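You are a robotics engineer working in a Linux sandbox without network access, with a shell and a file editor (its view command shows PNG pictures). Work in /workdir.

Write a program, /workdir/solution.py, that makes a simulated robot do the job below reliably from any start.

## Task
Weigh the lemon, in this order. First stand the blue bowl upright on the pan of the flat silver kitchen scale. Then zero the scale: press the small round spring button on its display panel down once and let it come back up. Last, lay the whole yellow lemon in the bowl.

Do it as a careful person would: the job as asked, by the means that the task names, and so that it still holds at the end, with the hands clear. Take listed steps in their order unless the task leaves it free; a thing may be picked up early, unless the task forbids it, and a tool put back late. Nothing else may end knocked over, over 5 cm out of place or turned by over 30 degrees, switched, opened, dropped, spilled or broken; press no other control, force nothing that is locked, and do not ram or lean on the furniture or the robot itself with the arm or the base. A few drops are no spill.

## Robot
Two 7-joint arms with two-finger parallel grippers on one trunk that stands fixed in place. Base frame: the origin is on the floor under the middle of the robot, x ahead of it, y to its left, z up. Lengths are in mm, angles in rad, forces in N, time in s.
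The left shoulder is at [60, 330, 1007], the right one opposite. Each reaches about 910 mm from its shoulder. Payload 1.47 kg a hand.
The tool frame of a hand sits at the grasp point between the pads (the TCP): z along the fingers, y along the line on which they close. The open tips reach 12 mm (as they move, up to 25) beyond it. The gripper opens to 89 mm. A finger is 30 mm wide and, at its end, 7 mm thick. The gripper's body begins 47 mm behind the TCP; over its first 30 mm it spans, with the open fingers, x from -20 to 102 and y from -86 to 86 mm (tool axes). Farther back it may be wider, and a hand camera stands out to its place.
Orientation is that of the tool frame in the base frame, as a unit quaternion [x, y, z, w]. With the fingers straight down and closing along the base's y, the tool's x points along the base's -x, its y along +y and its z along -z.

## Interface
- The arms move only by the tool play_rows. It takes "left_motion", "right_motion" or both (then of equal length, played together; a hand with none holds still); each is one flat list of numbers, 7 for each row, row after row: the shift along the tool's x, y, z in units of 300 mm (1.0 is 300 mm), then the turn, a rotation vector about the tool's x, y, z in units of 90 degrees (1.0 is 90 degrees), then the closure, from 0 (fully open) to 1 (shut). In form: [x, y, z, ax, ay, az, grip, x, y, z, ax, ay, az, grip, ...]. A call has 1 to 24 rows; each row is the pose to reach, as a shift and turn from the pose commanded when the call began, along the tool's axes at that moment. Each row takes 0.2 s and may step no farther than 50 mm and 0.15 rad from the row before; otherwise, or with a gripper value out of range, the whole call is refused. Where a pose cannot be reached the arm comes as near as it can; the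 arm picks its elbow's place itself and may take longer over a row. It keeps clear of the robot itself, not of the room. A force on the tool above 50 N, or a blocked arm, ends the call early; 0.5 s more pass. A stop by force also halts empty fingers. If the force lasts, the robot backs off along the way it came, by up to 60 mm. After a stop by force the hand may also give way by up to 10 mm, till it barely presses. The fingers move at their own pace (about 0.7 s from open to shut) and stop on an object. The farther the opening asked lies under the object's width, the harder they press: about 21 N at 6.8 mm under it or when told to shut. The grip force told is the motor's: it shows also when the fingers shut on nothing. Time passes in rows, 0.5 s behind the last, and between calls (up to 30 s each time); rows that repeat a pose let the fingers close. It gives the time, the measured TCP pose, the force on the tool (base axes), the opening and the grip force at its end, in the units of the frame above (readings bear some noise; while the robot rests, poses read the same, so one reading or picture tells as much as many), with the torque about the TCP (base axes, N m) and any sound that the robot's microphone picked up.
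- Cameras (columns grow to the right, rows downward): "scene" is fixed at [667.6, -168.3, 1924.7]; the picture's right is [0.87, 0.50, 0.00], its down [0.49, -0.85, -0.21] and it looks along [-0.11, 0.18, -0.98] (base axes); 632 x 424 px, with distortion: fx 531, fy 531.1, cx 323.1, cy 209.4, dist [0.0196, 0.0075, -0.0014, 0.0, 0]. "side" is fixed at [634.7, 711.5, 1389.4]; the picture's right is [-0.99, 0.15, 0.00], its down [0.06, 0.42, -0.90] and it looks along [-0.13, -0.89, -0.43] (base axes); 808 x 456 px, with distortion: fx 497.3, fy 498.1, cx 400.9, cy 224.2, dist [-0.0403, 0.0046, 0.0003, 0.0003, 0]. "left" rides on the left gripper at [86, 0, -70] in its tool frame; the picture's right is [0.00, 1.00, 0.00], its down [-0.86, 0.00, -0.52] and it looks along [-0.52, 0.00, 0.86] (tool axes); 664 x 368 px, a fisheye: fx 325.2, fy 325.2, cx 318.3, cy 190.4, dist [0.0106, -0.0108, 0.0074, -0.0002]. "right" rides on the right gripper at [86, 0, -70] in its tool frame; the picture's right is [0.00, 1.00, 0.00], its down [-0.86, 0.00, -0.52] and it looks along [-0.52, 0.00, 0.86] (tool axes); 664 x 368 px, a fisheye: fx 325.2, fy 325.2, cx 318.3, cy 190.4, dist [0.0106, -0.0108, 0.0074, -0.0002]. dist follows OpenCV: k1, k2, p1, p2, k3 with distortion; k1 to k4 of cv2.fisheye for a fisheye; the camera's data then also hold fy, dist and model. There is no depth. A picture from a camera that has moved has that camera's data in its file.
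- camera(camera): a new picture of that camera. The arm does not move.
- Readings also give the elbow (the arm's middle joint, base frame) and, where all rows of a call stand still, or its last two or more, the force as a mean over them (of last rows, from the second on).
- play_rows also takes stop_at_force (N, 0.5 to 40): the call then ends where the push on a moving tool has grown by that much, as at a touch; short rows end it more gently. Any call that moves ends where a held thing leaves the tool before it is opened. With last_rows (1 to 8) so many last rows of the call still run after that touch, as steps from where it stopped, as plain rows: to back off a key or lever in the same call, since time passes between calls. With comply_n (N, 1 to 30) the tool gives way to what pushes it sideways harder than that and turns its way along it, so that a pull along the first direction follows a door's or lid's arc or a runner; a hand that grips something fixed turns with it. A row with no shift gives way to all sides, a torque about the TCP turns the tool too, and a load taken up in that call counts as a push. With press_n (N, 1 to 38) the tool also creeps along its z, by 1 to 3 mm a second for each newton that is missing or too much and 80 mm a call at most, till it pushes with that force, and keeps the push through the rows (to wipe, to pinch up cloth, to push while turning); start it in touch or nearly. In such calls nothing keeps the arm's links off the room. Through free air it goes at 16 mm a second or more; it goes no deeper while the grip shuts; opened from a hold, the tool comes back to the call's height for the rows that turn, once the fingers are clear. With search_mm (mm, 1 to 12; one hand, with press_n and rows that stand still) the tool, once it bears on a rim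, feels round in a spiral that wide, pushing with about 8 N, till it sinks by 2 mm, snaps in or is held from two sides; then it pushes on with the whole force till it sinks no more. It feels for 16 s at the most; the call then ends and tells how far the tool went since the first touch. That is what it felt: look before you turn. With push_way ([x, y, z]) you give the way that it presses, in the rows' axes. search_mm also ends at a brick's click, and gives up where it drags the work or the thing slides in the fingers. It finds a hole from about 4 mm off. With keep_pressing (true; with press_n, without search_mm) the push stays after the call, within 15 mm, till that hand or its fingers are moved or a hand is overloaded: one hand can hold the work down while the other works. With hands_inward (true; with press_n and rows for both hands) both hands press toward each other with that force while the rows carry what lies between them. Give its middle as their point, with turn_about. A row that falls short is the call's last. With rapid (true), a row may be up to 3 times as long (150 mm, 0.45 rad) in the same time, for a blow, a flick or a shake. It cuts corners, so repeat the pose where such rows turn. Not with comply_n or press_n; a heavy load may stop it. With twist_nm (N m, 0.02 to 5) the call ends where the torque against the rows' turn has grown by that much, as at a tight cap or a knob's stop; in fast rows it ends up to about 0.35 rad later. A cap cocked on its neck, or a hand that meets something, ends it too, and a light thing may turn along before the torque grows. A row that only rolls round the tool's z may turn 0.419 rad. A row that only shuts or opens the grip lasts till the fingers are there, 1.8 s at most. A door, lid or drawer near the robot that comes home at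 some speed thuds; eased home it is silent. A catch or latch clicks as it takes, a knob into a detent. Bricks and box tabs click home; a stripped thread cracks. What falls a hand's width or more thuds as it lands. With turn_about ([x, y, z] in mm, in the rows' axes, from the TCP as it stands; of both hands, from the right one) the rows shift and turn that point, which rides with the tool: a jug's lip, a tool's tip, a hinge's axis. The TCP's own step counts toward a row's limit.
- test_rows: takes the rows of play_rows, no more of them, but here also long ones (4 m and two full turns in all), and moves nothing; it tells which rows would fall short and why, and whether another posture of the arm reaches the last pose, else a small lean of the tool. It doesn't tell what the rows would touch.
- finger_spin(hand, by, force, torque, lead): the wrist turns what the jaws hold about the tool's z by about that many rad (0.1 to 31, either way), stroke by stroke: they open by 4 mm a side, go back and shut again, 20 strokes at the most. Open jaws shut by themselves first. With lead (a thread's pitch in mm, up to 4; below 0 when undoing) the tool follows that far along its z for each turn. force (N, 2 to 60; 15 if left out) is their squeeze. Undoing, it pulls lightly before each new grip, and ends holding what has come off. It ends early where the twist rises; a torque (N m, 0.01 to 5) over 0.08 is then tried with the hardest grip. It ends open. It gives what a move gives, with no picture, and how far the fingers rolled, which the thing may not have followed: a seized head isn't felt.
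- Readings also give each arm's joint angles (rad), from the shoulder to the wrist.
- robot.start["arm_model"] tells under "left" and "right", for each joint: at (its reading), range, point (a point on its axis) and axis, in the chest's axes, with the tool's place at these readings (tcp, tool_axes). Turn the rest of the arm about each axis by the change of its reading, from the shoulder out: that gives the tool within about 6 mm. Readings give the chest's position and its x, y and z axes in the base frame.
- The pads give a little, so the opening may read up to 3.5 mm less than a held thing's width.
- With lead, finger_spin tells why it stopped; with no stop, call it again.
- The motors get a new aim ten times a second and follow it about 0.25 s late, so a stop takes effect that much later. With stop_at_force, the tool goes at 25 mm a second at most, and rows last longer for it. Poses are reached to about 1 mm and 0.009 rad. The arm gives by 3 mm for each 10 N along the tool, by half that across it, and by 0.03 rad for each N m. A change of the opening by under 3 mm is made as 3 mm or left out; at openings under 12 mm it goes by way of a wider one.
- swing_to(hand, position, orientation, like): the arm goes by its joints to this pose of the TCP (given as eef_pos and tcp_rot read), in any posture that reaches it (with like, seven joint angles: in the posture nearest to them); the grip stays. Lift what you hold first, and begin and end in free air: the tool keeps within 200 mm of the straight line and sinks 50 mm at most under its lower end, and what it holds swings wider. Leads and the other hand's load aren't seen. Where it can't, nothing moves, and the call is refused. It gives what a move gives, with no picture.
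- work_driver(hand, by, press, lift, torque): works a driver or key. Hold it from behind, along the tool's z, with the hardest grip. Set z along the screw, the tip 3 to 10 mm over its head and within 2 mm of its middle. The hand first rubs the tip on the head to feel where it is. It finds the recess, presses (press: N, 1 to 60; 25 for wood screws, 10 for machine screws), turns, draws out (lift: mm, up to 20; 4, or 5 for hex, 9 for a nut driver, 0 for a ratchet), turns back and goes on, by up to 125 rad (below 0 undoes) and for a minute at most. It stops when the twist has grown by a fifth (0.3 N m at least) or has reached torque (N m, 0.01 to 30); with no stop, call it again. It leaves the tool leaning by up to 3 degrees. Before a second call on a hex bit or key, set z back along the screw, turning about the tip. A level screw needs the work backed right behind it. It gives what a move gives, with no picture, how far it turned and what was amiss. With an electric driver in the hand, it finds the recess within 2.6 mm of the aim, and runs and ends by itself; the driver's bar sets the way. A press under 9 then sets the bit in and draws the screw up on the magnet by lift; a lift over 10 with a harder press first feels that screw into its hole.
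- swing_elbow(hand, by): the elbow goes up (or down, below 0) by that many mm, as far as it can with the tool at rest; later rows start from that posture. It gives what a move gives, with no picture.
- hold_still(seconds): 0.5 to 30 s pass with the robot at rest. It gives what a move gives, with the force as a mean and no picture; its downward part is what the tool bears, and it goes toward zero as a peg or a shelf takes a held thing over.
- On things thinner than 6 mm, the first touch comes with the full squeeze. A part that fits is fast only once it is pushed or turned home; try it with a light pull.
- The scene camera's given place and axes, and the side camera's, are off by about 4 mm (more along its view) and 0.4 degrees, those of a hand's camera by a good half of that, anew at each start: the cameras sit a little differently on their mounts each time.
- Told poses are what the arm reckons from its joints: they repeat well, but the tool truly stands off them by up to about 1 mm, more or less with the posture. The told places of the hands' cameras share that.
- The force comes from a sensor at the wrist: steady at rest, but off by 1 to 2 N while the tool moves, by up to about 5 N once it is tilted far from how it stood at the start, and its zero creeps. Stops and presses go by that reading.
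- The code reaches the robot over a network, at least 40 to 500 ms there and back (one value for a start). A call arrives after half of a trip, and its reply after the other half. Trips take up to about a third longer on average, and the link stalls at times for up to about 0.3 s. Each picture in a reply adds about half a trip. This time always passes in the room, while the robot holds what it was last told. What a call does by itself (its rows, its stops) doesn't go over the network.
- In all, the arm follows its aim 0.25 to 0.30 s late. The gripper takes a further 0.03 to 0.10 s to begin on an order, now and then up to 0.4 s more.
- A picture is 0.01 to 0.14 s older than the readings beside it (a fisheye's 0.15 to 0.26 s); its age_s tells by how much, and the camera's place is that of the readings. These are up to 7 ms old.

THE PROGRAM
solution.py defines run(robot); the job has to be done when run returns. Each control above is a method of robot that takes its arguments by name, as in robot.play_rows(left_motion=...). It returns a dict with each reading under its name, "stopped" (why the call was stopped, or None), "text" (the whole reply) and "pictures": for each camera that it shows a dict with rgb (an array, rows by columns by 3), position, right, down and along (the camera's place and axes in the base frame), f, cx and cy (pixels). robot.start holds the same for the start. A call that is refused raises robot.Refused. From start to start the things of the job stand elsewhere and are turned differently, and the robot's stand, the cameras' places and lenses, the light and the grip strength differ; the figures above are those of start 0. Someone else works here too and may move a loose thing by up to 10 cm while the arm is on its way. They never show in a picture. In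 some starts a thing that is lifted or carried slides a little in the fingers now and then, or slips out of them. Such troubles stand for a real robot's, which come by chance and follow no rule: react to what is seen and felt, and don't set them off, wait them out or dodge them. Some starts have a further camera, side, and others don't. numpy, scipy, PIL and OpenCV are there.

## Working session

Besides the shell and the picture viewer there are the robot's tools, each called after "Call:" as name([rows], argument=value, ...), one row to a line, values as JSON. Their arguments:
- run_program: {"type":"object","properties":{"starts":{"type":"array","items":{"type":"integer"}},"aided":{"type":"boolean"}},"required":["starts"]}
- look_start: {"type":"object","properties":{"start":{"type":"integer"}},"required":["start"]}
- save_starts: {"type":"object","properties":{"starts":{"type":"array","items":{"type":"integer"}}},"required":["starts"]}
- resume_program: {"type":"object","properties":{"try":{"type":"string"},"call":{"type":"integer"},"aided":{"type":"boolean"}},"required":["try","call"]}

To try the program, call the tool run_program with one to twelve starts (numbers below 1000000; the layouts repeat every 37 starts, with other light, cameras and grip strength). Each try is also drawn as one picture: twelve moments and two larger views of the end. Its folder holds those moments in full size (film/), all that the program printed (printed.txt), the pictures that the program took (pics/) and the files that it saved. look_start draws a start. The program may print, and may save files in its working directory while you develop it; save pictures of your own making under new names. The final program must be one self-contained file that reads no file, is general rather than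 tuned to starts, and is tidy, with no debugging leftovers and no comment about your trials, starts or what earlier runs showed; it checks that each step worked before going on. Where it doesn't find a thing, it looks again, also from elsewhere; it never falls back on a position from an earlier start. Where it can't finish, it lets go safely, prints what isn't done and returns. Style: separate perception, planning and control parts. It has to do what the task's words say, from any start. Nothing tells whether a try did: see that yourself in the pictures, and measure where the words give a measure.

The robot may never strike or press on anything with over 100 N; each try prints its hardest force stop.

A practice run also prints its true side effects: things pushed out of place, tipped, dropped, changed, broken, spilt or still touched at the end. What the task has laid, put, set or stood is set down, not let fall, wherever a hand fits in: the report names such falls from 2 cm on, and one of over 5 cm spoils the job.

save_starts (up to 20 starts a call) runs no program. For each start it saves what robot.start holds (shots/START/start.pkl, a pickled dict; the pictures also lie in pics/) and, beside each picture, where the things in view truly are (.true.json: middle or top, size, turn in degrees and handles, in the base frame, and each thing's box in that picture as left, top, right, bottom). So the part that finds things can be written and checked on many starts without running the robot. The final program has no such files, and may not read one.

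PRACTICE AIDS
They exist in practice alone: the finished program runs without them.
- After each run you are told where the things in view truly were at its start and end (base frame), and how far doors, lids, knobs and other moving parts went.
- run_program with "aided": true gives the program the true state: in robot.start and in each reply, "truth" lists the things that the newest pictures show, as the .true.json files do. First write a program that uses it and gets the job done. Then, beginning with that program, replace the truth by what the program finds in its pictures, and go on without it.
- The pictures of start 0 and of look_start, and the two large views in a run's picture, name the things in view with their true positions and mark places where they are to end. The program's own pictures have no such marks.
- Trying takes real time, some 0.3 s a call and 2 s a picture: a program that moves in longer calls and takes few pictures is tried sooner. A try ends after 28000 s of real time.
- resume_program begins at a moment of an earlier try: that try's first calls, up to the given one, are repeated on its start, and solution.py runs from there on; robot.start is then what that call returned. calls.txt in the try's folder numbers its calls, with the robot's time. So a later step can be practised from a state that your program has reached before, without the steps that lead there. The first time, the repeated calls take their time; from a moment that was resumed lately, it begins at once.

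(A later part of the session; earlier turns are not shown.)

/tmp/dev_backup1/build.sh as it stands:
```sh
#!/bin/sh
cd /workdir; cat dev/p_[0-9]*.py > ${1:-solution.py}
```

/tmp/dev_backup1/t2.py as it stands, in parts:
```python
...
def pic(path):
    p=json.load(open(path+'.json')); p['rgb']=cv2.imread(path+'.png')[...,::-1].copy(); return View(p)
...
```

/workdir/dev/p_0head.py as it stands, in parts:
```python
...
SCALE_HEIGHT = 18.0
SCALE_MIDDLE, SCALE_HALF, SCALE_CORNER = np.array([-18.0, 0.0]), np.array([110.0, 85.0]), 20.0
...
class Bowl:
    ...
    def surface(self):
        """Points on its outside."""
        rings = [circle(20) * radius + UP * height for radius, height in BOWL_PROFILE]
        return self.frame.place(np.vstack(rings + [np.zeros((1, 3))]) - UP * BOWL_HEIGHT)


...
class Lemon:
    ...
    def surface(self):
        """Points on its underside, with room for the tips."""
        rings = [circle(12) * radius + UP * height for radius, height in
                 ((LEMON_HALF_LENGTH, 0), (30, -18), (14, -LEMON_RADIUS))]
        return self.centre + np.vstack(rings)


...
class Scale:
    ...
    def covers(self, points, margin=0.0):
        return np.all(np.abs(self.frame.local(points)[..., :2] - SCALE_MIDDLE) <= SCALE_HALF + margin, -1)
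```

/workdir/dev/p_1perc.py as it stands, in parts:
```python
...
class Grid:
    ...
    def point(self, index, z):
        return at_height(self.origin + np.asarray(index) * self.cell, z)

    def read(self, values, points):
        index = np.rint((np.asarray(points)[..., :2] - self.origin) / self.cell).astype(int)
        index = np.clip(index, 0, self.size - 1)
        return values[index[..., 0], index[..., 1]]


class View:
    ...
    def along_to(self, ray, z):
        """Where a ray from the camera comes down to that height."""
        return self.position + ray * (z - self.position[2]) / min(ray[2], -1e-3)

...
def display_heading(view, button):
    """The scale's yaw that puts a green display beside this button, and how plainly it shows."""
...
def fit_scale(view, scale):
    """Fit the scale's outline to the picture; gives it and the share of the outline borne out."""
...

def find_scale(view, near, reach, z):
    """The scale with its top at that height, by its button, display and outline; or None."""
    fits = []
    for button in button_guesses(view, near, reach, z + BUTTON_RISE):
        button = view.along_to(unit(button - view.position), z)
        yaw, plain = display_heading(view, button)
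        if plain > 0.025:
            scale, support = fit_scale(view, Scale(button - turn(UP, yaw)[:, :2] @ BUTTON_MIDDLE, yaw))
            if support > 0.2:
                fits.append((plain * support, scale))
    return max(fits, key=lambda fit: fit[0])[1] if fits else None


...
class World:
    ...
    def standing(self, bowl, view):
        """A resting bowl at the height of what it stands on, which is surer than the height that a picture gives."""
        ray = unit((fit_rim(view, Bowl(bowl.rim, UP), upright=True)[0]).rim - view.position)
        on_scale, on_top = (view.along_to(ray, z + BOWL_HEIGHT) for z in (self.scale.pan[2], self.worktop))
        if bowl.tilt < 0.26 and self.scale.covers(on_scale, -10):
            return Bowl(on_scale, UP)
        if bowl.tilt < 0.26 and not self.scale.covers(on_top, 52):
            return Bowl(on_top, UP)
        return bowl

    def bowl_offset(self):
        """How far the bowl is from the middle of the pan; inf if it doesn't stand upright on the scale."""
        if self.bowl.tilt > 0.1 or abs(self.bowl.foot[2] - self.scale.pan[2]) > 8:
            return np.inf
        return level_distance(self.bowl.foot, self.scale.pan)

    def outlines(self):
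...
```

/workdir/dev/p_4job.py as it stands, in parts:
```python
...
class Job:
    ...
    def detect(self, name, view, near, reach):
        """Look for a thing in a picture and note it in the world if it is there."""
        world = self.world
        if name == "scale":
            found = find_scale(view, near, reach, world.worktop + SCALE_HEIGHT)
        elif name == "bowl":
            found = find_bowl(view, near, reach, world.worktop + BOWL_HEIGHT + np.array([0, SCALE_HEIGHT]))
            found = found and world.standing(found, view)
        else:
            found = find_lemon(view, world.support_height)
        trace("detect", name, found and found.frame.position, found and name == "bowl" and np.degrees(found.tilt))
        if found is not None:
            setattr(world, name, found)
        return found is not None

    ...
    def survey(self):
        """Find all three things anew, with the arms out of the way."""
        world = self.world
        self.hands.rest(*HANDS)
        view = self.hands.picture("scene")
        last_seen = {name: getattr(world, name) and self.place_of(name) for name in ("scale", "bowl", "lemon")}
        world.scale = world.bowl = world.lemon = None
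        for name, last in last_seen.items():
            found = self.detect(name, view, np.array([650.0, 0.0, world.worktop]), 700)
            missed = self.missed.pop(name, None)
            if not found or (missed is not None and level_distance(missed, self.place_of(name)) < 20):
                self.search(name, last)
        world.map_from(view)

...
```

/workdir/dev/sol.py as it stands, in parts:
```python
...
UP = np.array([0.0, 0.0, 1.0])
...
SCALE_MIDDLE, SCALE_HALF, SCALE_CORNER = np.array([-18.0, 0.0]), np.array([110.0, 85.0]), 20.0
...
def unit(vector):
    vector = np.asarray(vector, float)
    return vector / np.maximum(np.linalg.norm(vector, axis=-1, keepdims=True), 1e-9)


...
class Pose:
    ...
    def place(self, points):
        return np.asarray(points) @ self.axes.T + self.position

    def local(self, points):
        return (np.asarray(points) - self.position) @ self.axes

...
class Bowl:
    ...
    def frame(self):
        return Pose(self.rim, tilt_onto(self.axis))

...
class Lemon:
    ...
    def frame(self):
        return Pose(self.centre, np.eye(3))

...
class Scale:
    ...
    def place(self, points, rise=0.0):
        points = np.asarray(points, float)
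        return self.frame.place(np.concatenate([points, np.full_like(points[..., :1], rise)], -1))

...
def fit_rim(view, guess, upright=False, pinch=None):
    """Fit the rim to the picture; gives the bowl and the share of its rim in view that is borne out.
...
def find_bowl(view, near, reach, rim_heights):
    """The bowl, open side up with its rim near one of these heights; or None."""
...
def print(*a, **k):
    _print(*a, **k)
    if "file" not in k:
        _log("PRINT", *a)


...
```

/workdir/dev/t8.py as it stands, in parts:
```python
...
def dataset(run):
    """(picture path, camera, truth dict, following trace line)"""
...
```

View /workdir/runs/008_start78/film.png

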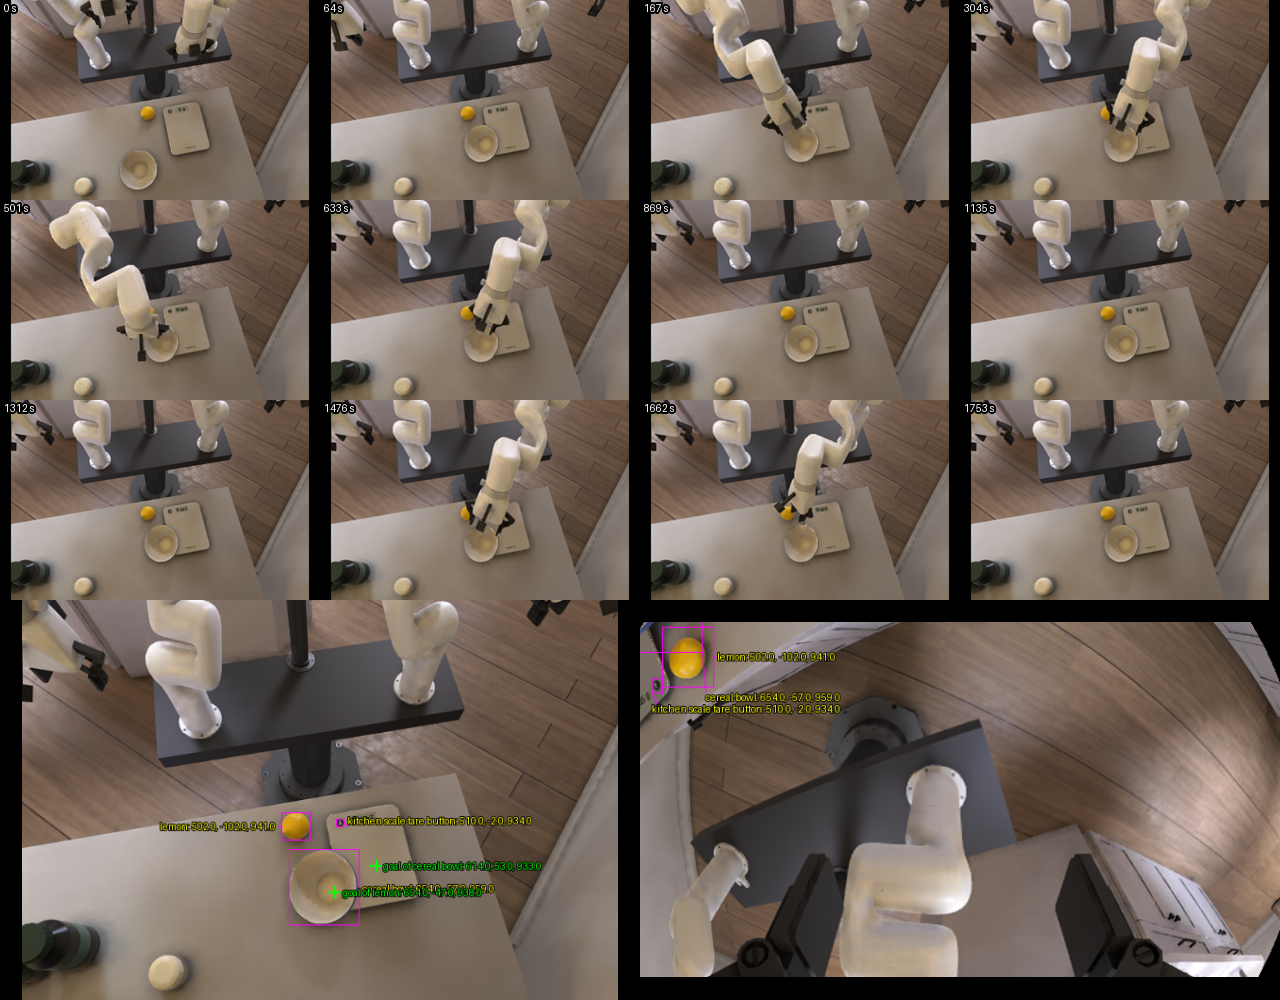

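```bash
cd /workdir && python dev/scan.py 'runs/008_start7[4567]' | cut -c1-900; python dev/scan.py 'runs/008_start8*' | cut -c1-900; grep -h "DROP\|fault" runs/008*/trace.txt; for s in 74 75; do echo == $s; grep -n -A110 "DROP bowl" runs/008_start$s/trace.txt | grep -v '^\S*  \. ' | grep -v "detect scale\|detect lemon" | cut -c1-100 | head -42; done
```

```text
008_start74 err {'ss': 5, 'bs': 7, 'ls': 4, 'sh': 3, 'bh': 15, 'held': 12, 'lh': 2} grip [[12.9], [13.1], [56.4], [56.8]] click [2.2] maxF 6 ['held none@33', 'PRINT The bowl slipped out of the fingers; looking for it.', 'PRINT The bowl could not be reached where it had been seen; looking again.', 'PRINT The bowl could not be reached where it had been seen; looking again.', 'PRINT The lemon slipped out of the fingers; looking for it.']
008_start75 err {'ss': 3, 'bs': 6, 'ls': 4, 'sh': 34, 'bh': 5, 'held': 5, 'lh': 4} grip [[12.0], [12.9], [12.9], [56.4], [54.3]] click [2.5] maxF 6 ['held none@33', 'PRINT The bowl slipped out of the fingers; looking for it.', 'no scale in scene@38', 'no scale in left@42', 'no scale in right@48', 'no scale in left@57', 'no scale in scene@60', 'no scale in left@64', 'no scale in right@69', 'no scale in left@78', 'PRINT The bowl could not be reached where it had been seen; looking again.', 'no scale in scene@81', 'no scale in left@85', 'no scale in right@90', 'no scale in left@99', 'no scale in scene@102', 'no scale in left@106', 'no scale in right@111', 'PRINT The lemon slipped out of the fingers; looking for it.']
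008_start76 err {'ss': 10, 'bs': 10, 'ls': 11, 'bh': 2, 'held': 4, 'sh': 2, 'lh': 4} grip [[12.7, 12.3], [12.7], [12.7], [56.4], [53.6], [55.6]] click [3.9] maxF 7 ['bowl jumped [-68.  66.   0.] @17', 'held none@83', 'PRINT The bowl slipped out of the fingers; looking for it.', 'PRINT The lemon slipped out of the fingers; looking for it.']
008_start77 err {'ss': 3, 'bs': 2, 'ls': 3, 'sh': 4, 'bh': 3, 'held': 10, 'lh': 5} grip [[11.9], [11.9, 11.5], [55.4], [55.4]] click [2.6] maxF 6 ['PRINT The bowl slipped out of the fingers; looking for it.']
008_start80 err {'ss': 6, 'bs': 5, 'ls': 5, 'sh': 2, 'bh': 2, 'held': 3, 'lh': 3} grip [[12.2], [12.2], [55.8], [55.1]] click [3.0] maxF 9 ['held none@33', 'PRINT The bowl slipped out of the fingers; looking for it.', 'PRINT The lemon slipped out of the fingers; looking for it.']
008_start81 err {'ss': 6, 'bs': 6, 'ls': 6, 'sh': 3, 'bh': 3, 'held': 3, 'lh': 5} grip [[12.4], [12.8], [56.4], [55.6]] click [2.1] maxF 6 ['PRINT The bowl slipped out of the fingers; looking for it.']
  # fault 127.14 98.26
  # DROP bowl 125.41 [697.7  35.5 953.2]
  # DROP lemon 91.25 [ 572.8   26.4 1025.3]
  # fault 77.3 105.14
  # DROP bowl 71.68 [648.3  89.4 951.9]
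  # DROP lemon 104.35 [ 696.5   61.7 1026.1]
  # fault 146.0 79.64
  # DROP bowl 143.44 [701.5  46.1 953.9]
  # DROP lemon 71.68 [ 782.5   84.  1023. ]
  # fault 89.2 209.54
  # DROP bowl 79.68 [697.6  29.  952.8]
  # DROP lemon 196.31 [549.9 -59.3 939.8]
  # fault 102.86 147.63
  # DROP bowl 94.93 [660.2 -31.  952. ]
  # fault 104.09 78.53
  # DROP bowl 92.52 [699.   88.1 951.1]
  # fault 60.24 84.95
  # DROP bowl 56.15 [682.1  40.1 953.3]
  # DROP lemon 81.23 [ 611.2   13.1 1021.1]
  # fault 80.16 178.35
  # DROP bowl 72.34 [678.6 107.1 952.1]
  # DROP lemon 169.88 [607.9   6.6 940.6]
== 74
33:  # DROP bowl 125.41 [697.7  35.5 953.2]
37-  c 33 right bowl[718.0, 32.0, 959.0]t21 pan[601.0, 110.0, 933.0]tNone lemon[562.0, -234.0, 941.0
38-  # held None None None
39-PRINT The bowl slipped out of the fingers; looking for it.
43-  c 38 scene bowl[718.0, 32.0, 959.0]t21 pan[601.0, 110.0, 933.0]tNone lemon[562.0, -234.0, 941.0
45-  # detect bowl [723.   26.5 983. ] 0.0
50-  c 43 right bowl[718.0, 32.0, 959.0]t21 pan[601.0, 110.0, 933.0]tNone lemon[562.0, -234.0, 941.0
54-  c 47 right bowl[718.0, 32.0, 959.0]t21 pan[601.0, 110.0, 933.0]tNone lemon[562.0, -234.0, 941.0
55-  # detect bowl [713.7  34.8 992.4] 19.31
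61-  c 54 left bowl[718.0, 32.0, 959.0]t21 pan[601.0, 110.0, 933.0]tNone lemon[562.0, -234.0, 941.0]
62-  # detect bowl [731.5  26.5 988.7] 21.0
68-  c 61 left bowl[718.0, 32.0, 959.0]t21 pan[601.0, 110.0, 933.0]tNone lemon[562.0, -234.0, 941.0]
69-  # detect bowl [717.   32.1 988.8] 18.06
74-  c 67 left bowl[718.0, 32.0, 959.0]t21 pan[601.0, 110.0, 933.0]tNone lemon[562.0, -234.0, 941.0]
75-  # detect bowl [731.6  26.9 989.2] 21.36
82-  c 75 left bowl[718.0, 32.0, 959.0]t21 pan[601.0, 110.0, 933.0]tNone lemon[562.0, -234.0, 941.0]
83-  # detect bowl [717.3  32.  989.1] 17.73
88-  c 81 left bowl[718.0, 32.0, 959.0]t21 pan[601.0, 110.0, 933.0]tNone lemon[562.0, -234.0, 941.0]
89-  # detect bowl [730.9  26.1 986.7] 19.56
96-  c 89 left bowl[718.0, 32.0, 959.0]t21 pan[601.0, 110.0, 933.0]tNone lemon[562.0, -234.0, 941.0]
97-  # detect bowl [717.4  32.1 989. ] 17.3
102-  c 95 left bowl[718.0, 32.0, 959.0]t21 pan[601.0, 110.0, 933.0]tNone lemon[562.0, -234.0, 941.0
103-  # detect bowl [730.9  26.8 987.4] 19.88
106-PRINT The bowl could not be reached where it had been seen; looking again.
109-  c 101 scene bowl[718.0, 32.0, 959.0]t21 pan[601.0, 110.0, 933.0]tNone lemon[562.0, -234.0, 941
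111-  # detect bowl [722.9  26.5 983. ] 0.0
115-  c 105 right bowl[718.0, 32.0, 959.0]t21 pan[601.0, 110.0, 933.0]tNone lemon[562.0, -234.0, 941
119-  c 109 right bowl[718.0, 32.0, 959.0]t21 pan[601.0, 110.0, 933.0]tNone lemon[562.0, -234.0, 941
120-  # detect bowl [713.7  34.5 992.1] 19.24
126-  c 116 left bowl[718.0, 32.0, 959.0]t21 pan[601.0, 110.0, 933.0]tNone lemon[562.0, -234.0, 941.
127-  # detect bowl [731.3  26.2 987. ] 19.68
133-  c 123 left bowl[718.0, 32.0, 959.0]t21 pan[601.0, 110.0, 933.0]tNone lemon[562.0, -234.0, 941.
134-  # detect bowl [717.1  31.8 989.3] 17.85
139-  c 129 left bowl[718.0, 32.0, 959.0]t21 pan[601.0, 110.0, 933.0]tNone lemon[562.0, -234.0, 941.
140-  # detect bowl [731.7  26.9 989.4] 21.42
== 75
33:  # DROP bowl 71.68 [648.3  89.4 951.9]
37-  c 33 right bowl[640.0, 89.0, 967.0]t0 pan[661.0, 159.0, 933.0]tNone lemon[731.0, -116.0, 941.0]
38-  # held None None None
39-PRINT The bowl slipped out of the fingers; looking for it.
43-  c 38 scene bowl[640.0, 89.0, 967.0]t0 pan[661.0, 159.0, 933.0]tNone lemon[731.0, -116.0, 941.0]
47-  c 42 left bowl[640.0, 89.0, 967.0]t0 pan[661.0, 159.0, 933.0]tNone lemon[731.0, -116.0, 941.0]t
53-  c 48 right bowl[640.0, 89.0, 967.0]t0 pan[661.0, 159.0, 933.0]tNone lemon[731.0, -116.0, 941.0]
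58-  c 53 left bowl[640.0, 89.0, 967.0]t0 pan[661.0, 159.0, 933.0]tNone lemon[731.0, -116.0, 941.0]t
60-  # detect bowl [ 642.5   92.5 1001. ] 0.0
64-  c 57 left bowl[640.0, 89.0, 967.0]t0 pan[661.0, 159.0, 933.0]tNone lemon[731.0, -116.0, 941.0]t
67-  c 60 scene bowl[640.0, 89.0, 967.0]t0 pan[661.0, 159.0, 933.0]tNone lemon[731.0, -116.0, 941.0]
71-  c 64 left bowl[640.0, 89.0, 967.0]t0 pan[661.0, 159.0, 933.0]tNone lemon[731.0, -116.0, 941.0]t
76-  c 69 right bowl[640.0, 89.0, 967.0]t0 pan[661.0, 159.0, 933.0]tNone lemon[731.0, -116.0, 941.0]
81-  c 74 left bowl[640.0, 89.0, 967.0]t0 pan[661.0, 159.0, 933.0]tNone lemon[731.0, -116.0, 941.0]t
83-  # detect bowl [ 642.5   92.5 1001. ] 0.0
87-  c 78 left bowl[640.0, 89.0, 967.0]t0 pan[661.0, 159.0, 933.0]tNone lemon[731.0, -116.0, 941.0]t
89-PRINT The bowl could not be reached where it had been seen; looking again.
91-  c 81 scene bowl[640.0, 89.0, 967.0]t0 pan[661.0, 159.0, 933.0]tNone lemon[731.0, -116.0, 941.0]
95-  c 85 left bowl[640.0, 89.0, 967.0]t0 pan[661.0, 159.0, 933.0]tNone lemon[731.0, -116.0, 941.0]t
100-  c 90 right bowl[640.0, 89.0, 967.0]t0 pan[661.0, 159.0, 933.0]tNone lemon[731.0, -116.0, 941.0
105-  c 95 left bowl[640.0, 89.0, 967.0]t0 pan[661.0, 159.0, 933.0]tNone lemon[731.0, -116.0, 941.0]
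107-  # detect bowl [ 642.5   92.5 1001. ] 0.0
111-  c 99 left bowl[640.0, 89.0, 967.0]t0 pan[661.0, 159.0, 933.0]tNone lemon[731.0, -116.0, 941.0]
114-  c 102 scene bowl[640.0, 89.0, 967.0]t0 pan[661.0, 159.0, 933.0]tNone lemon[731.0, -116.0, 941.
118-  c 106 left bowl[640.0, 89.0, 967.0]t0 pan[661.0, 159.0, 933.0]tNone lemon[731.0, -116.0, 941.0
123-  c 111 right bowl[640.0, 89.0, 967.0]t0 pan[661.0, 159.0, 933.0]tNone lemon[731.0, -116.0, 941.
128-  c 116 left bowl[640.0, 89.0, 967.0]t0 pan[661.0, 159.0, 933.0]tNone lemon[731.0, -116.0, 941.0
130-  # detect bowl [ 642.5   92.5 1001. ] 0.0
134-  c 120 left bowl[640.0, 89.0, 967.0]t0 pan[661.0, 159.0, 933.0]tNone lemon[731.0, -116.0, 941.0
137-  c 123 left bowl[640.0, 89.0, 967.0]t0 pan[661.0, 159.0, 933.0]tNone lemon[731.0, -116.0, 941.0
138-  # detect bowl [640.2  94.  997.9] 6.43
142-  c 128 left bowl[640.0, 89.0, 967.0]t0 pan[661.0, 159.0, 933.0]tNone lemon[731.0, -116.0, 941.0
143-  # detect bowl [639.3  89.4 997.5] 0.29
```

```bash
cd /workdir && ls runs/008_start78/pics | head -30 | tr '\n' ' '; cat dev/t8.py; cat dev/m2.py; cat dev/sheet.py | head -40
```

```text
000_left.json 000_left.png 000_right.json 000_right.png 000_scene.json 000_scene.png 000_side.json 000_side.png 005_scene.json 005_scene.png 010_right.json 010_right.png 015_right.json 015_right.png 023_right.json 023_right.png 026_right.json 026_right.png 033_right.json 033_right.png 042_right.json 042_right.png 048_scene.json 048_scene.png 054_right.json 054_right.png 059_right.json 059_right.png 068_left.json 068_left.png from t2 import *
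import re
def dataset(run):
    """(picture path, camera, truth dict, following trace line)"""
    L=open(run+'/trace.txt').read().splitlines(); pics=[f for f in sorted(glob.glob(run+'/pics/*.png')) if not os.path.basename(f).startswith('000')]
    cs=[i for i,l in enumerate(L) if l.startswith('  c ')]
    out=[]
    for i,f in zip(cs,pics):
        T={m[0]:(np.array(eval(m[1])),m[2]) for m in re.findall(r'(bowl|pan|lemon)(\[.*?\])t(\w+)',L[i])}
        prev=[l for l in L[:i] if l.startswith('  . ')][-1]
        out.append((f[:-4],T,L[i+1] if i+1<len(L) else '',prev))
    return out
def overlay(v,b,reach=3):
    im=v.rgb.astype(np.uint8).copy(); ring=circle(90)@b.frame.axes.T
    e,sh=falling_edges(v,b.rim+ring*BOWL_RADIUS,ring,reach,creaminess,0.4)
    for p in v.project(b.rim+ring*BOWL_RADIUS)[0]: cv2.circle(im,tuple(np.rint(p).astype(int).tolist()),0,(255,0,0),-1)
    for p,s in zip(v.project(e)[0],sh):
        if s>0.05: cv2.circle(im,tuple(np.rint(p).astype(int).tolist()),1,(0,255,0),-1)
    return im
if __name__=='__main__':
    ims=[]
    for s,k in [(12,0),(12,2),(8,2),(13,0)]:
        f,T,l,_=[d for d in dataset(f'runs/005_start{s}') if 'held' in d[2]][k]
        v=pic(f); est=np.array([float(x) for x in re.findall(r'-?\d+\.\d*',l)[:3]])
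        for g in (T['bowl'][0]+UP*34,est):
            b,su=fit_rim(v,Bowl(g,UP)); print(s,f,b.rim-T['bowl'][0]-UP*34,np.degrees(b.tilt),su); ims.append(cv2.resize(overlay(v,b),(664,368)))
    cv2.imwrite('dev/z.png',np.vstack([np.hstack(ims[i:i+2]) for i in range(0,len(ims),2)])[...,::-1])
import sys,cv2,numpy as np,os
fs=sys.argv[3:]; cols=int(sys.argv[1]); W=int(sys.argv[2])
ims=[]
for f in fs:
    im=cv2.resize(cv2.imread(f),(W,int(W*0.56)),interpolation=cv2.INTER_AREA); cv2.putText(im,f.split('/')[1][-7:]+' '+os.path.basename(f)[:-4],(5,18),0,0.5,(0,255,0),1); ims.append(im)
while len(ims)%cols: ims.append(ims[0]*0)
cv2.imwrite('/workdir/dev/z.png',np.vstack([np.hstack(ims[i:i+cols]) for i in range(0,len(ims),cols)]))
import pickle,json,sys,numpy as np,cv2
def load(s):
    d=pickle.load(open(f'/workdir/shots/{s}/start.pkl','rb'))
    return d
def truth(s):
    import glob
    T={}
    for f in glob.glob(f'/workdir/shots/{s}/pics/*.true.json'):
        for t in json.load(open(f))['things']: T.setdefault(t['name'],t)
    return T
if __name__=='__main__':
  for s in range(20):
    d=load(s);T=truth(s)
    print(s,list(d['pictures']),d['left_eef_pos'],d['right_eef_pos'],d['chest position'],d['pictures']['scene']['position'],d['pictures']['scene']['rgb'].shape,d['pictures']['left']['rgb'].shape)
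    for n,t in T.items(): print('    ',n,t.get('centre',t.get('top')),t.get('size'),t.get('yaw'),t.get('tilt'),t.get('foot_top_z'))
  for cam in ['scene','left','right','side']:
    ims=[]
    for s in range(20):
        d=load(s)
        if cam in d['pictures']:
            im=cv2.resize(d['pictures'][cam]['rgb'],(500,320),interpolation=cv2.INTER_AREA)
        else: im=np.zeros((320,500,3),np.uint8)
        im=im.copy();cv2.putText(im,str(s),(5,25),0,0.9,(255,0,0),2);ims.append(im)
    sh=np.vstack([np.hstack(ims[i:i+4]) for i in range(0,20,4)])
    cv2.imwrite(f'/workdir/dev/sheet_{cam}.png',sh[...,::-1])
```

```bash
cd /workdir && cat dev/t2.py | head -30; cat > dev/t10.py <<'EOF'
from t8 import *
for s in (74,78,79):
    D=dataset(f'runs/008_start{s}'); n=0
    for f,T,l,prev in D:
        if 'bowl' not in T or 'pan' not in T or T['bowl'][1]=='0' or 'detect bowl' not in l or 'scene' in f: continue
        n+=1
        if n>9: break
        v=pic(f); sc=Scale(T['pan'][0],0.0)
        b=find_bowl(v,T['bowl'][0],150,915+68+np.array([0,18]))
        loc=sc.frame.local(b.rim)[:2]-SCALE_MIDDLE
        away=unit(sc.place(loc-np.clip(loc,-(SCALE_HALF-40),SCALE_HALF-40))-sc.pan)
        up=fit_rim(v,Bowl(b.rim,UP),upright=True)[0]
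        out=[]
        for g in (b,Bowl(up.rim,unit(UP+0.35*away)),Bowl(b.rim,unit(UP+0.35*away)),Bowl(b.rim+12*away,unit(UP+0.35*away))):
            r,su=fit_rim(v,g); out.append(f'{(r.rim-34*r.axis-T["bowl"][0]).round()} t{np.degrees(r.tilt):.0f} a{r.axis@away:.2f} s{su:.2f}')
        print(s,os.path.basename(f),T['bowl'][1],' | '.join(out))
EOF
sh dev/build.sh dev/sol.py; PYTHONPATH=dev python dev/t10.py
```

```text
import sys,time,glob,os; sys.path.insert(0,'dev')
from sheet import *; import sol; from sol import *
np.set_printoptions(precision=1,suppress=True)
def pic(path):
    p=json.load(open(path+'.json')); p['rgb']=cv2.imread(path+'.png')[...,::-1].copy(); return View(p)
def show(v,b,H=330):
    ring=circle(90); out=ring@tilt_onto(b.axis).T
    e,sh=falling_edges(v,b.rim+out*BOWL_RADIUS,out,max(3,2*v.pixel_size(b.rim)),creaminess)
    uv,_=v.project(e); lo=np.maximum(uv.min(0)-8,0).astype(int); hi=(uv.max(0)+8).astype(int)
    im=v.rgb[lo[1]:hi[1],lo[0]:hi[0]].astype(np.uint8); k=H/max(im.shape[:2]); im=cv2.resize(im,None,fx=k,fy=k,interpolation=cv2.INTER_CUBIC)
    for p,s in zip(uv,sh): cv2.circle(im,tuple(np.rint((p-lo+.5)*k-.5).astype(int).tolist()),1,(0,255,0) if s>0.05 else (255,0,0),-1)
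    return np.pad(im,((0,H+2-im.shape[0]),(0,H+2-im.shape[1]),(0,0)))
if __name__=='__main__':
    ims=[]
    for s in [1,2,8,15]:
        v=View(load(s)['pictures']['scene']); ims.append(show(v,find_bowl(v,np.array([600,0,915.]),600,[983])))
    for f in sorted(glob.glob('runs/002_start0/pics/0*t.png')):
        v=pic(f[:-4]); near=v.along_to(v.axes[2],950)
        b=find_bowl(v,near,250,[983,1001]); sc=find_scale(v,near,300,933); l=find_lemon(v,lambda p:915)
        fr=b and fit_rim(v,b)
        print(os.path.basename(f),b and (b.rim,round(fit_rim(v,b)[1],2),blue_share(v,b),'free',fr[0].rim,round(np.degrees(fr[0].tilt),1),round(fr[1],2)),sc and (sc.pan,round(fit_scale(v,sc)[1],2),round(display_heading(v,sc.button)[1],3),locate_button(v,sc),display_shows_load(v,sc)),l and (l.centre,round(np.degrees(l.long_way))))
        if b and os.path.basename(f)[:3] in('005','011','036','042'): ims.append(show(v,fr[0]))
    while len(ims)%4: ims.append(ims[0]*0)
    cv2.imwrite('dev/z.png',np.vstack([np.hstack(ims[i:i+4]) for i in range(0,len(ims),4)])[...,::-1])Traceback (most recent call last):
  File "/workdir/dev/t10.py", line 1, in <module>
    from t8 import *
  File "/workdir/dev/t8.py", line 1, in <module>
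    from t2 import *
  File "/workdir/dev/t2.py", line 2, in <module>
    from sheet import *; import sol; from sol import *
    ^^^^^^^^^^^^^^^^^^^
  File "/workdir/dev/sheet.py", line 1, in <module>
    import pickle,json,sys,numpy as np,cv2
ModuleNotFoundError: No module named 'cv2'
```

```bash
cd /workdir && python dev/t10.py
```

```text
74 058_right 21 [ 7. -0.  1.] t19 a-0.32 s1.00 | [-0.  2.  1.] t21 a0.36 s1.00 | [-0.  2.  1.] t21 a0.36 s1.00 | [-0.  2.  1.] t21 a0.36 s1.00
74 067_left 21 [ 2. -3. -2.] t21 a0.35 s0.80 | [ 2. -3. -2.] t21 a0.35 s0.82 | [ 2. -3. -2.] t21 a0.35 s0.80 | [ 2. -3. -2.] t21 a0.35 s0.80
74 076_left 21 [ 9. -3. -2.] t18 a-0.31 s0.99 | [ 2. -1. -2.] t22 a0.37 s0.99 | [ 2. -1. -2.] t22 a0.36 s0.99 | [ 2. -1. -2.] t22 a0.36 s0.99
74 083_left 21 [ 2. -2. -1.] t21 a0.35 s0.83 | [ 2. -3. -2.] t21 a0.35 s0.80 | [ 2. -2. -1.] t21 a0.35 s0.82 | [ 2. -2. -1.] t21 a0.35 s0.82
74 093_left 21 [ 9. -3. -2.] t18 a-0.30 s1.00 | [ 2. -1. -2.] t21 a0.36 s1.00 | [ 2. -1. -2.] t21 a0.36 s1.00 | [ 2. -1. -2.] t21 a0.36 s1.00
74 100_left 21 [ 2. -3. -4.] t20 a0.33 s0.79 | [ 2. -3. -4.] t20 a0.33 s0.79 | [ 1. -2. -1.] t21 a0.36 s0.76 | [ 2. -3. -4.] t20 a0.33 s0.80
74 110_left 21 [ 9. -3. -3.] t17 a-0.29 s0.98 | [ 2. -0. -2.] t21 a0.36 s0.99 | [ 2. -0. -2.] t21 a0.36 s0.99 | [ 2. -0. -2.] t21 a0.36 s0.99
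74 117_left 21 [ 2. -2. -4.] t20 a0.33 s0.81 | [ 2. -2. -4.] t20 a0.33 s0.79 | [ 1. -2. -2.] t21 a0.36 s0.76 | [ 2. -2. -4.] t20 a0.33 s0.78
74 133_right 21 [7. 0. 1.] t19 a-0.32 s1.00 | [-0.  2.  1.] t21 a0.35 s1.00 | [-0.  2.  1.] t21 a0.35 s1.00 | [-0.  2.  1.] t21 a0.35 s1.00
78 059_right 22 [ 2. -8. -3.] t18 a-0.29 s1.00 | [ 2. -1. -2.] t23 a0.39 s1.00 | [ 2. -1. -2.] t23 a0.38 s1.00 | [ 2. -1. -2.] t23 a0.39 s1.00
78 068_left 22 [ 1.  2. -8.] t23 a0.39 s0.99 | [ 1.  2. -8.] t23 a0.39 s0.98 | [ 1.  2. -8.] t23 a0.39 s0.98 | [ 1.  2. -8.] t23 a0.39 s0.99
78 077_left 22 [  1. -10.  -7.] t20 a-0.34 s1.00 | [ 1. -2. -7.] t23 a0.39 s1.00 | [ 1. -2. -7.] t23 a0.39 s1.00 | [ 1. -2. -7.] t23 a0.39 s1.00
78 085_left 22 [ 0.  1. -8.] t23 a0.39 s0.96 | [ 0.  1. -8.] t23 a0.38 s0.96 | [ 0.  1. -8.] t23 a0.39 s0.96 | [ 0.  1. -8.] t23 a0.38 s0.96
78 093_left 22 [  1. -10.  -7.] t20 a-0.34 s1.00 | [ 1. -2. -7.] t22 a0.38 s1.00 | [ 1. -2. -7.] t22 a0.38 s1.00 | [ 1. -2. -7.] t22 a0.38 s1.00
78 1005_left 22 [ 2.  0. -8.] t22 a0.38 s0.97 | [ 2.  0. -8.] t22 a0.38 s0.97 | [ 2.  0. -8.] t22 a0.38 s0.97 | [ 2.  0. -8.] t22 a0.38 s0.97
78 100_left 22 [ 1.  1. -8.] t23 a0.38 s0.98 | [ 1.  1. -8.] t22 a0.38 s0.97 | [ 1.  1. -8.] t23 a0.38 s0.98 | [ 1.  1. -8.] t23 a0.38 s0.97
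78 1012_left 22 [  1. -10.  -7.] t20 a-0.34 s1.00 | [ 1. -2. -7.] t23 a0.38 s1.00 | [ 1. -2. -7.] t23 a0.39 s1.00 | [ 1. -2. -7.] t23 a0.39 s1.00
78 1032_left 22 [ 2.  1. -8.] t23 a0.39 s0.97 | [ 2.  1. -8.] t23 a0.38 s0.97 | [ 2.  1. -8.] t23 a0.38 s0.98 | [ 2.  1. -8.] t23 a0.38 s0.97
79 081_left 23 [-1. -5. -1.] t13 a-0.22 s1.00 | [-2.  2. -1.] t24 a0.40 s1.00 | [-2.  2. -1.] t24 a0.40 s1.00 | [-2.  2. -1.] t24 a0.40 s1.00
79 089_left 23 [ 1.  2. -1.] t24 a0.41 s0.98 | [ 1.  3. -1.] t24 a0.41 s0.98 | [ 1.  3. -1.] t24 a0.40 s0.98 | [ 1.  3. -1.] t24 a0.40 s0.98
79 097_left 23 [-2. -7. -1.] t20 a-0.34 s1.00 | [-2.  2. -1.] t24 a0.40 s1.00 | [-2.  1. -1.] t24 a0.40 s1.00 | [-2.  2. -1.] t24 a0.40 s1.00
79 1004_left 23 [-2. -7. -1.] t19 a-0.33 s1.00 | [-2.  1. -1.] t23 a0.40 s1.00 | [-2.  1. -1.] t24 a0.40 s1.00 | [-2.  1. -1.] t23 a0.40 s1.00
79 1008_left 23 [-0.  2. -1.] t24 a0.41 s0.97 | [-0.  2. -1.] t24 a0.41 s0.97 | [-0.  2. -1.] t24 a0.41 s0.97 | [-0.  2. -1.] t24 a0.41 s0.97
79 1015_left 23 [-2. -7. -1.] t19 a-0.33 s1.00 | [-2.  2. -1.] t24 a0.40 s1.00 | [-2.  2. -1.] t23 a0.40 s1.00 | [-2.  2. -1.] t24 a0.40 s1.00
79 1019_left 23 [-0.  2. -1.] t24 a0.41 s0.97 | [-0.  2. -1.] t24 a0.40 s0.97 | [-0.  2. -1.] t24 a0.40 s0.97 | [-0.  2. -1.] t24 a0.40 s0.97
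79 1034_left 23 [-1. -5. -2.] t12 a-0.21 s1.00 | [-1.  2. -1.] t24 a0.40 s1.00 | [-1.  2. -1.] t24 a0.40 s1.00 | [-1.  2. -1.] t24 a0.40 s1.00
79 1040_left 23 [ 1.  3. -1.] t23 a0.40 s0.98 | [ 1.  3. -1.] t23 a0.40 s0.98 | [ 1.  3. -1.] t24 a0.40 s0.98 | [ 1.  3. -1.] t23 a0.40 s0.98
```

```bash
cd /workdir && cat > dev/t11.py <<'EOF'
from t8 import *
ims=[]
for run in sorted(glob.glob('runs/008_start7[4-7]'))+sorted(glob.glob('runs/008_start8*')):
    for f,T,l,prev in dataset(run):
        if 'pan' not in T or 'detect scale' not in l: continue
        v=pic(f); sc=Scale(T['pan'][0],0.0)
        got=find_scale(v,sc.pan,150,933)
        tr=[fit_scale(v,Scale(sc.pan+d,0.0)) for d in (np.zeros(3),np.array([5,-5,0.]),np.array([40,-30,0.]),np.array([0,70,0.]))]
        e=got and np.linalg.norm(got.pan-sc.pan)
        if got is None or e>8 or 'scene' in f: print(run[-2:],os.path.basename(f),e and round(e),got and round(fit_scale(v,got)[1],2),got and round(display_heading(v,got.button)[1],3),[(round(np.linalg.norm(a.pan-sc.pan)),round(float(s),2)) for a,s in tr])
        if got is not None and e>15: ims.append(f+'.png')
print(ims)
EOF
python dev/t11.py
```

```text
74 005_scene 5 1.0 0.047 [(5, 1.0), (5, 1.0), (43, 0.09), (71, 0.22)]
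74 047_scene 5 0.92 0.046 [(5, 0.92), (5, 0.92), (44, 0.15), (70, 0.23)]
74 124_scene 5 0.91 0.046 [(5, 0.91), (5, 0.92), (43, 0.14), (71, 0.24)]
74 194_scene 5 0.91 0.045 [(5, 0.91), (5, 0.91), (44, 0.15), (71, 0.23)]
74 305_scene 5 0.91 0.046 [(5, 0.91), (5, 0.91), (44, 0.09), (65, 0.32)]
75 005_scene 4 1.0 0.056 [(3, 1.0), (4, 0.99), (47, 0.09), (67, 0.23)]
75 048_scene None None None [(3, 0.82), (4, 0.82), (47, 0.1), (77, 0.25)]
75 053_left None None None [(1, 0.74), (2, 0.73), (45, 0.07), (75, 0.37)]
75 061_right None None None [(3, 0.74), (3, 0.72), (52, 0.02), (64, 0.24)]
75 072_left 35 0.34 0.024 [(0, 0.7), (2, 0.73), (44, 0.09), (71, 0.31)]
75 076_scene None None None [(3, 0.84), (4, 0.84), (47, 0.12), (74, 0.26)]
75 081_left None None None [(1, 0.73), (2, 0.74), (45, 0.06), (75, 0.39)]
75 087_right None None None [(3, 0.75), (3, 0.75), (52, 0.02), (64, 0.23)]
75 098_left None None None [(1, 0.71), (2, 0.71), (44, 0.08), (72, 0.28)]
75 102_scene None None None [(3, 0.84), (4, 0.84), (47, 0.1), (73, 0.22)]
75 106_left None None None [(1, 0.71), (2, 0.73), (44, 0.07), (77, 0.34)]
75 112_right None None None [(3, 0.74), (3, 0.74), (51, 0.02), (71, 0.2)]
75 123_left None None None [(1, 0.73), (1, 0.73), (43, 0.06), (72, 0.32)]
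75 126_scene None None None [(3, 0.84), (4, 0.83), (47, 0.11), (75, 0.25)]
75 130_left None None None [(1, 0.73), (2, 0.73), (44, 0.06), (70, 0.29)]
75 136_right None None None [(3, 0.75), (3, 0.75), (52, 0.02), (71, 0.2)]
75 146_left 34 0.34 0.025 [(1, 0.72), (2, 0.73), (44, 0.08), (71, 0.31)]
75 276_scene 3 0.84 0.057 [(3, 0.84), (3, 0.85), (43, 0.08), (68, 0.3)]
76 005_scene 10 1.0 0.05 [(10, 1.0), (6, 0.56), (60, 0.01), (61, 0.56)]
76 069_scene 10 1.0 0.05 [(10, 1.0), (6, 0.56), (52, 0.01), (61, 0.56)]
76 111_scene 10 0.91 0.045 [(10, 0.92), (6, 0.51), (50, 0.03), (60, 0.56)]
76 210_scene 10 1.0 0.05 [(9, 1.0), (6, 0.56), (49, 0.05), (60, 0.59)]
76 246_scene 10 1.0 0.045 [(10, 1.0), (6, 0.56), (49, 0.05), (60, 0.6)]
77 005_scene 3 1.0 0.051 [(3, 1.0), (3, 1.0), (43, 0.09), (73, 0.21)]
77 049_scene 3 0.77 0.045 [(3, 0.77), (3, 0.77), (43, 0.11), (70, 0.3)]
77 178_scene 3 0.87 0.051 [(3, 0.87), (4, 0.86), (44, 0.09), (67, 0.3)]
80 005_scene 6 1.0 0.045 [(6, 1.0), (6, 1.0), (39, 0.09), (74, 0.22)]
80 050_scene 6 0.8 0.043 [(6, 0.8), (6, 0.78), (42, 0.14), (71, 0.35)]
80 157_scene 6 0.81 0.046 [(6, 0.81), (6, 0.83), (53, 0.09), (68, 0.3)]
81 005_scene 5 1.0 0.048 [(5, 1.0), (5, 1.0), (42, 0.09), (72, 0.24)]
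81 048_scene 6 0.8 0.041 [(6, 0.8), (6, 0.82), (42, 0.09), (75, 0.32)]
81 176_scene 6 0.97 0.048 [(6, 0.98), (6, 0.95), (43, 0.11), (66, 0.3)]
['runs/008_start75/pics/072_left.png', 'runs/008_start75/pics/146_left.png']
```

```bash
cd /workdir && python - <<'EOF'
def sub(p,a,b):
    s=open(p).read(); assert s.count(a)==1,(p,a,s.count(a)); open(p,'w').write(s.replace(a,b))
sub('dev/p_0head.py','''<= SCALE_HALF + margin, -1)
''','''<= SCALE_HALF + margin, -1)

    def way_off(self, point):
        """The level direction that leads off the scale over the edge nearest to the point."""
        local, core = self.frame.local(point)[:2] - SCALE_MIDDLE, SCALE_HALF - 2 * SCALE_CORNER
        return unit(self.place(local - np.clip(local, -core, core)) - self.pan)
''')
sub('dev/p_1perc.py','''            return Bowl(on_top, UP)
        return bowl
''','''            return Bowl(on_top, UP)
        away = self.scale.way_off(bowl.rim)
        if bowl.axis @ away < -0.05:        # a picture allows two mirrored tilts, but it can only lean off the scale
            bowl = fit_rim(view, Bowl(bowl.rim, unit(UP + 0.35 * away)))[0]
        if bowl.tilt < 0.15:
            return bowl
        afloat = bowl.surface()[:, 2].min() - self.worktop
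        return Bowl(view.along_to(unit(bowl.rim - view.position), bowl.rim[2] - afloat), bowl.axis)
''')
sub('dev/p_1perc.py','''def find_scale(view, near, reach, z):
    """The scale with its top at that height, by its button, display and outline; or None."""
    fits = []
''','''def find_scale(view, near, reach, z, last=None):
    """The scale with its top at that height, by its button, display and outline; or None.

    With its panel hidden, most of its outline has to show where it was last seen.
    """
    fits = []
    if last is not None:
        scale, support = fit_scale(view, last)
        if support > 0.62:
            fits.append((0.03 * support, scale))
''')
sub('dev/p_4job.py','world.worktop + SCALE_HEIGHT)\n        elif','world.worktop + SCALE_HEIGHT, world.scale)\n        elif')
sub('dev/p_4job.py','world.scale = world.bowl = world.lemon = None','world.bowl = world.lemon = None')
EOF
sh dev/build.sh; (cat dev/fault.py; echo "SEED=0; BOWL_RANGE=(50,170); LEMON_RANGE=(0,45)") >> solution.py; python -c "import solution"
```

```text
(no output)
```

Call:
run_program(starts=[74,75,78,79], aided=true)

```text
start 74: the program ran to its end; ended at 232 s after 149 calls; force stops 0; side effects: lemon was dropped, not set down; lemon was let fall 8 cm into its place; picture: runs/009_start74/film.png
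truly, at the start (base frame, mm): cereal bowl middle [810.0, -59.0, 949.0], turned 57.0 degrees; kitchen scale pan top [601.0, 110.0, 933.0], turned -90.0 degrees; kitchen scale tare button middle [497.0, 55.0, 934.0], slid to -0.0 (shut 0.0, open 2.0); lemon middle [562.0, -234.0, 941.0], turned 144.0 degrees; kitchen scale middle [583.0, 110.0, 924.0], turned -90.0 degrees
truly, at the end (base frame, mm): cereal bowl middle [599.0, 111.0, 967.0], turned 143.0 degrees; kitchen scale pan top [601.0, 110.0, 933.0], turned -90.0 degrees; kitchen scale tare button middle [497.0, 55.0, 934.0], slid to -0.0 (shut 0.0, open 2.0); lemon middle [588.0, 116.0, 967.0], turned -171.0 degrees; green jar lid middle [670.0, -515.0, 1075.0], turned -82.0 degrees
truly, parts that move: kitchen scale tare button slides from 0 (shut) to 2 (open) mm: -0 at the start, -0 to 2 on the way, -0 at the end; baking drawer slides from 0 (shut) to 400 (open) mm: 0 at the start, 0 to 0 on the way, 0 at the end; dial turns from 0 (shut) to 355 (open) degrees: 0 at the start, 0 to 0 on the way, 0 at the end; pantry drawer slides from 0 (shut) to 400 (open) mm: 0 at the start, 0 to 0 on the way, 0 at the end
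The bowl slipped out of the fingers; looking for it.
The lemon slipped out of the fingers; looking for it.
Done: the bowl stands on the zeroed scale with the lemon in it.

start 75: the program ran to its end; ended at 215 s after 131 calls; force stops 0; side effects: lemon was dropped, not set down; lemon was let fall 8 cm into its place; picture: runs/009_start75/film.png
truly, at the start (base frame, mm): cereal bowl middle [617.0, -360.0, 949.0], turned -131.0 degrees; kitchen scale pan top [661.0, 159.0, 933.0], turned -90.0 degrees; kitchen scale tare button middle [557.0, 104.0, 934.0], slid to -0.0 (shut 0.0, open 2.0); lemon middle [731.0, -116.0, 941.0], turned 118.0 degrees; kitchen scale middle [643.0, 159.0, 924.0], turned -90.0 degrees
truly, at the end (base frame, mm): cereal bowl middle [661.0, 159.0, 967.0], turned -97.0 degrees; kitchen scale pan top [661.0, 159.0, 933.0], turned -90.0 degrees; kitchen scale tare button middle [557.0, 103.0, 934.0], slid to -0.0 (shut 0.0, open 2.0); lemon middle [656.0, 157.0, 968.0], turned 154.0 degrees
truly, parts that move: kitchen scale tare button slides from 0 (shut) to 2 (open) mm: -0 at the start, -0 to 2 on the way, -0 at the end; baking drawer slides from 0 (shut) to 400 (open) mm: 0 at the start, 0 to 0 on the way, 0 at the end; dial turns from 0 (shut) to 355 (open) degrees: 0 at the start, 0 to 0 on the way, 0 at the end; pantry drawer slides from 0 (shut) to 400 (open) mm: 0 at the start, 0 to 0 on the way, 0 at the end
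The bowl slipped out of the fingers; looking for it.
The lemon slipped out of the fingers; looking for it.
Done: the bowl stands on the zeroed scale with the lemon in it.

start 78: the program ran to its end; ended at 221 s after 129 calls; force stops 0; side effects: lemon was dropped, not set down; lemon was let fall 7 cm into its place; picture: runs/009_start78/film.png
truly, at the start (base frame, mm): cereal bowl middle [736.0, -175.0, 949.0], turned -125.0 degrees; kitchen scale pan top [614.0, 53.0, 933.0], turned -90.0 degrees; kitchen scale tare button middle [510.0, -2.0, 934.0], slid to -0.0 (shut 0.0, open 2.0); lemon middle [502.0, -102.0, 941.0], turned -124.0 degrees; kitchen scale middle [596.0, 53.0, 924.0], turned -90.0 degrees
truly, at the end (base frame, mm): cereal bowl middle [609.0, 56.0, 967.0], turned -102.0 degrees; kitchen scale pan top [614.0, 53.0, 933.0], turned -90.0 degrees; kitchen scale tare button middle [510.0, -2.0, 934.0], slid to -0.0 (shut 0.0, open 2.0); lemon middle [597.0, 54.0, 970.0], turned 141.0 degrees
truly, parts that move: kitchen scale tare button slides from 0 (shut) to 2 (open) mm: -0 at the start, -0 to 2 on the way, -0 at the end; baking drawer slides from 0 (shut) to 400 (open) mm: 0 at the start, 0 to 0 on the way, 0 at the end; dial turns from 0 (shut) to 355 (open) degrees: 0 at the start, 0 to 0 on the way, 0 at the end; pantry drawer slides from 0 (shut) to 400 (open) mm: 0 at the start, 0 to 0 on the way, 0 at the end
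The bowl slipped out of the fingers; looking for it.
The lemon slipped out of the fingers; looking for it.
Done: the bowl stands on the zeroed scale with the lemon in it.

start 79: the program ran to its end; ended at 2433 s after 1378 calls; force stops 0; side effects: none; picture: runs/009_start79/film.png
truly, at the start (base frame, mm): cereal bowl middle [656.0, -168.0, 949.0], turned 40.0 degrees; kitchen scale pan top [734.0, 173.0, 933.0], turned -90.0 degrees; kitchen scale tare button middle [630.0, 118.0, 934.0], slid to -0.0 (shut 0.0, open 2.0); lemon middle [801.0, -46.0, 941.0], turned -107.0 degrees
truly, at the end (base frame, mm): cereal bowl middle [705.0, 63.0, 959.0], turned 53.0 degrees; kitchen scale pan top [734.0, 173.0, 933.0], turned -90.0 degrees; kitchen scale tare button middle [630.0, 118.0, 934.0], slid to -0.0 (shut 0.0, open 2.0); lemon middle [801.0, -46.0, 941.0], turned -107.0 degrees
truly, parts that move: kitchen scale tare button slides from 0 (shut) to 2 (open) mm: -0 at the start, -0 to -0 on the way, -0 at the end; baking drawer slides from 0 (shut) to 400 (open) mm: 0 at the start, 0 to 0 on the way, 0 at the end; dial turns from 0 (shut) to 355 (open) degrees: 0 at the start, 0 to 0 on the way, 0 at the end; pantry drawer slides from 0 (shut) to 400 (open) mm: 0 at the start, 0 to 0 on the way, 0 at the end
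The bowl slipped out of the fingers; looking for it.
The bowl could not be reached where it had been seen; looking again.
The bowl could not be reached where it had been seen; looking again.
The bowl could not be reached where it had been seen; looking again.
The bowl could not be reached where it had been seen; looking again.
The bowl could not be reached where it had been seen; looking again.
The bowl could not be reached where it had been seen; looking again.
The bowl could not be reached where it had been seen; looking again.
The bowl could not be reached where it had been seen; looking again.
The bowl could not be reached where it had been seen; looking again.
The bowl could not be reached where it had been seen; looking again.
The bowl could not be reached where it had been seen; looking again.
The bowl could not be reached where it had been seen; looking again.
The bowl could not be reached where it had been seen; looking again.
The bowl could not be reached where it had been seen; looking again.
The bowl could not be reached where it had been seen; looking again.
The bowl could not be reached where it had been seen; looking again.
The bowl could not be reached where it had been seen; looking again.
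The bowl could not be reached where it had been seen; looking again.
The bowl could not be reached where it had been seen; looking again.
Not done: standing the bowl on the scale, zeroing the scale, laying the lemon in the bowl (too many tries went wrong).
```

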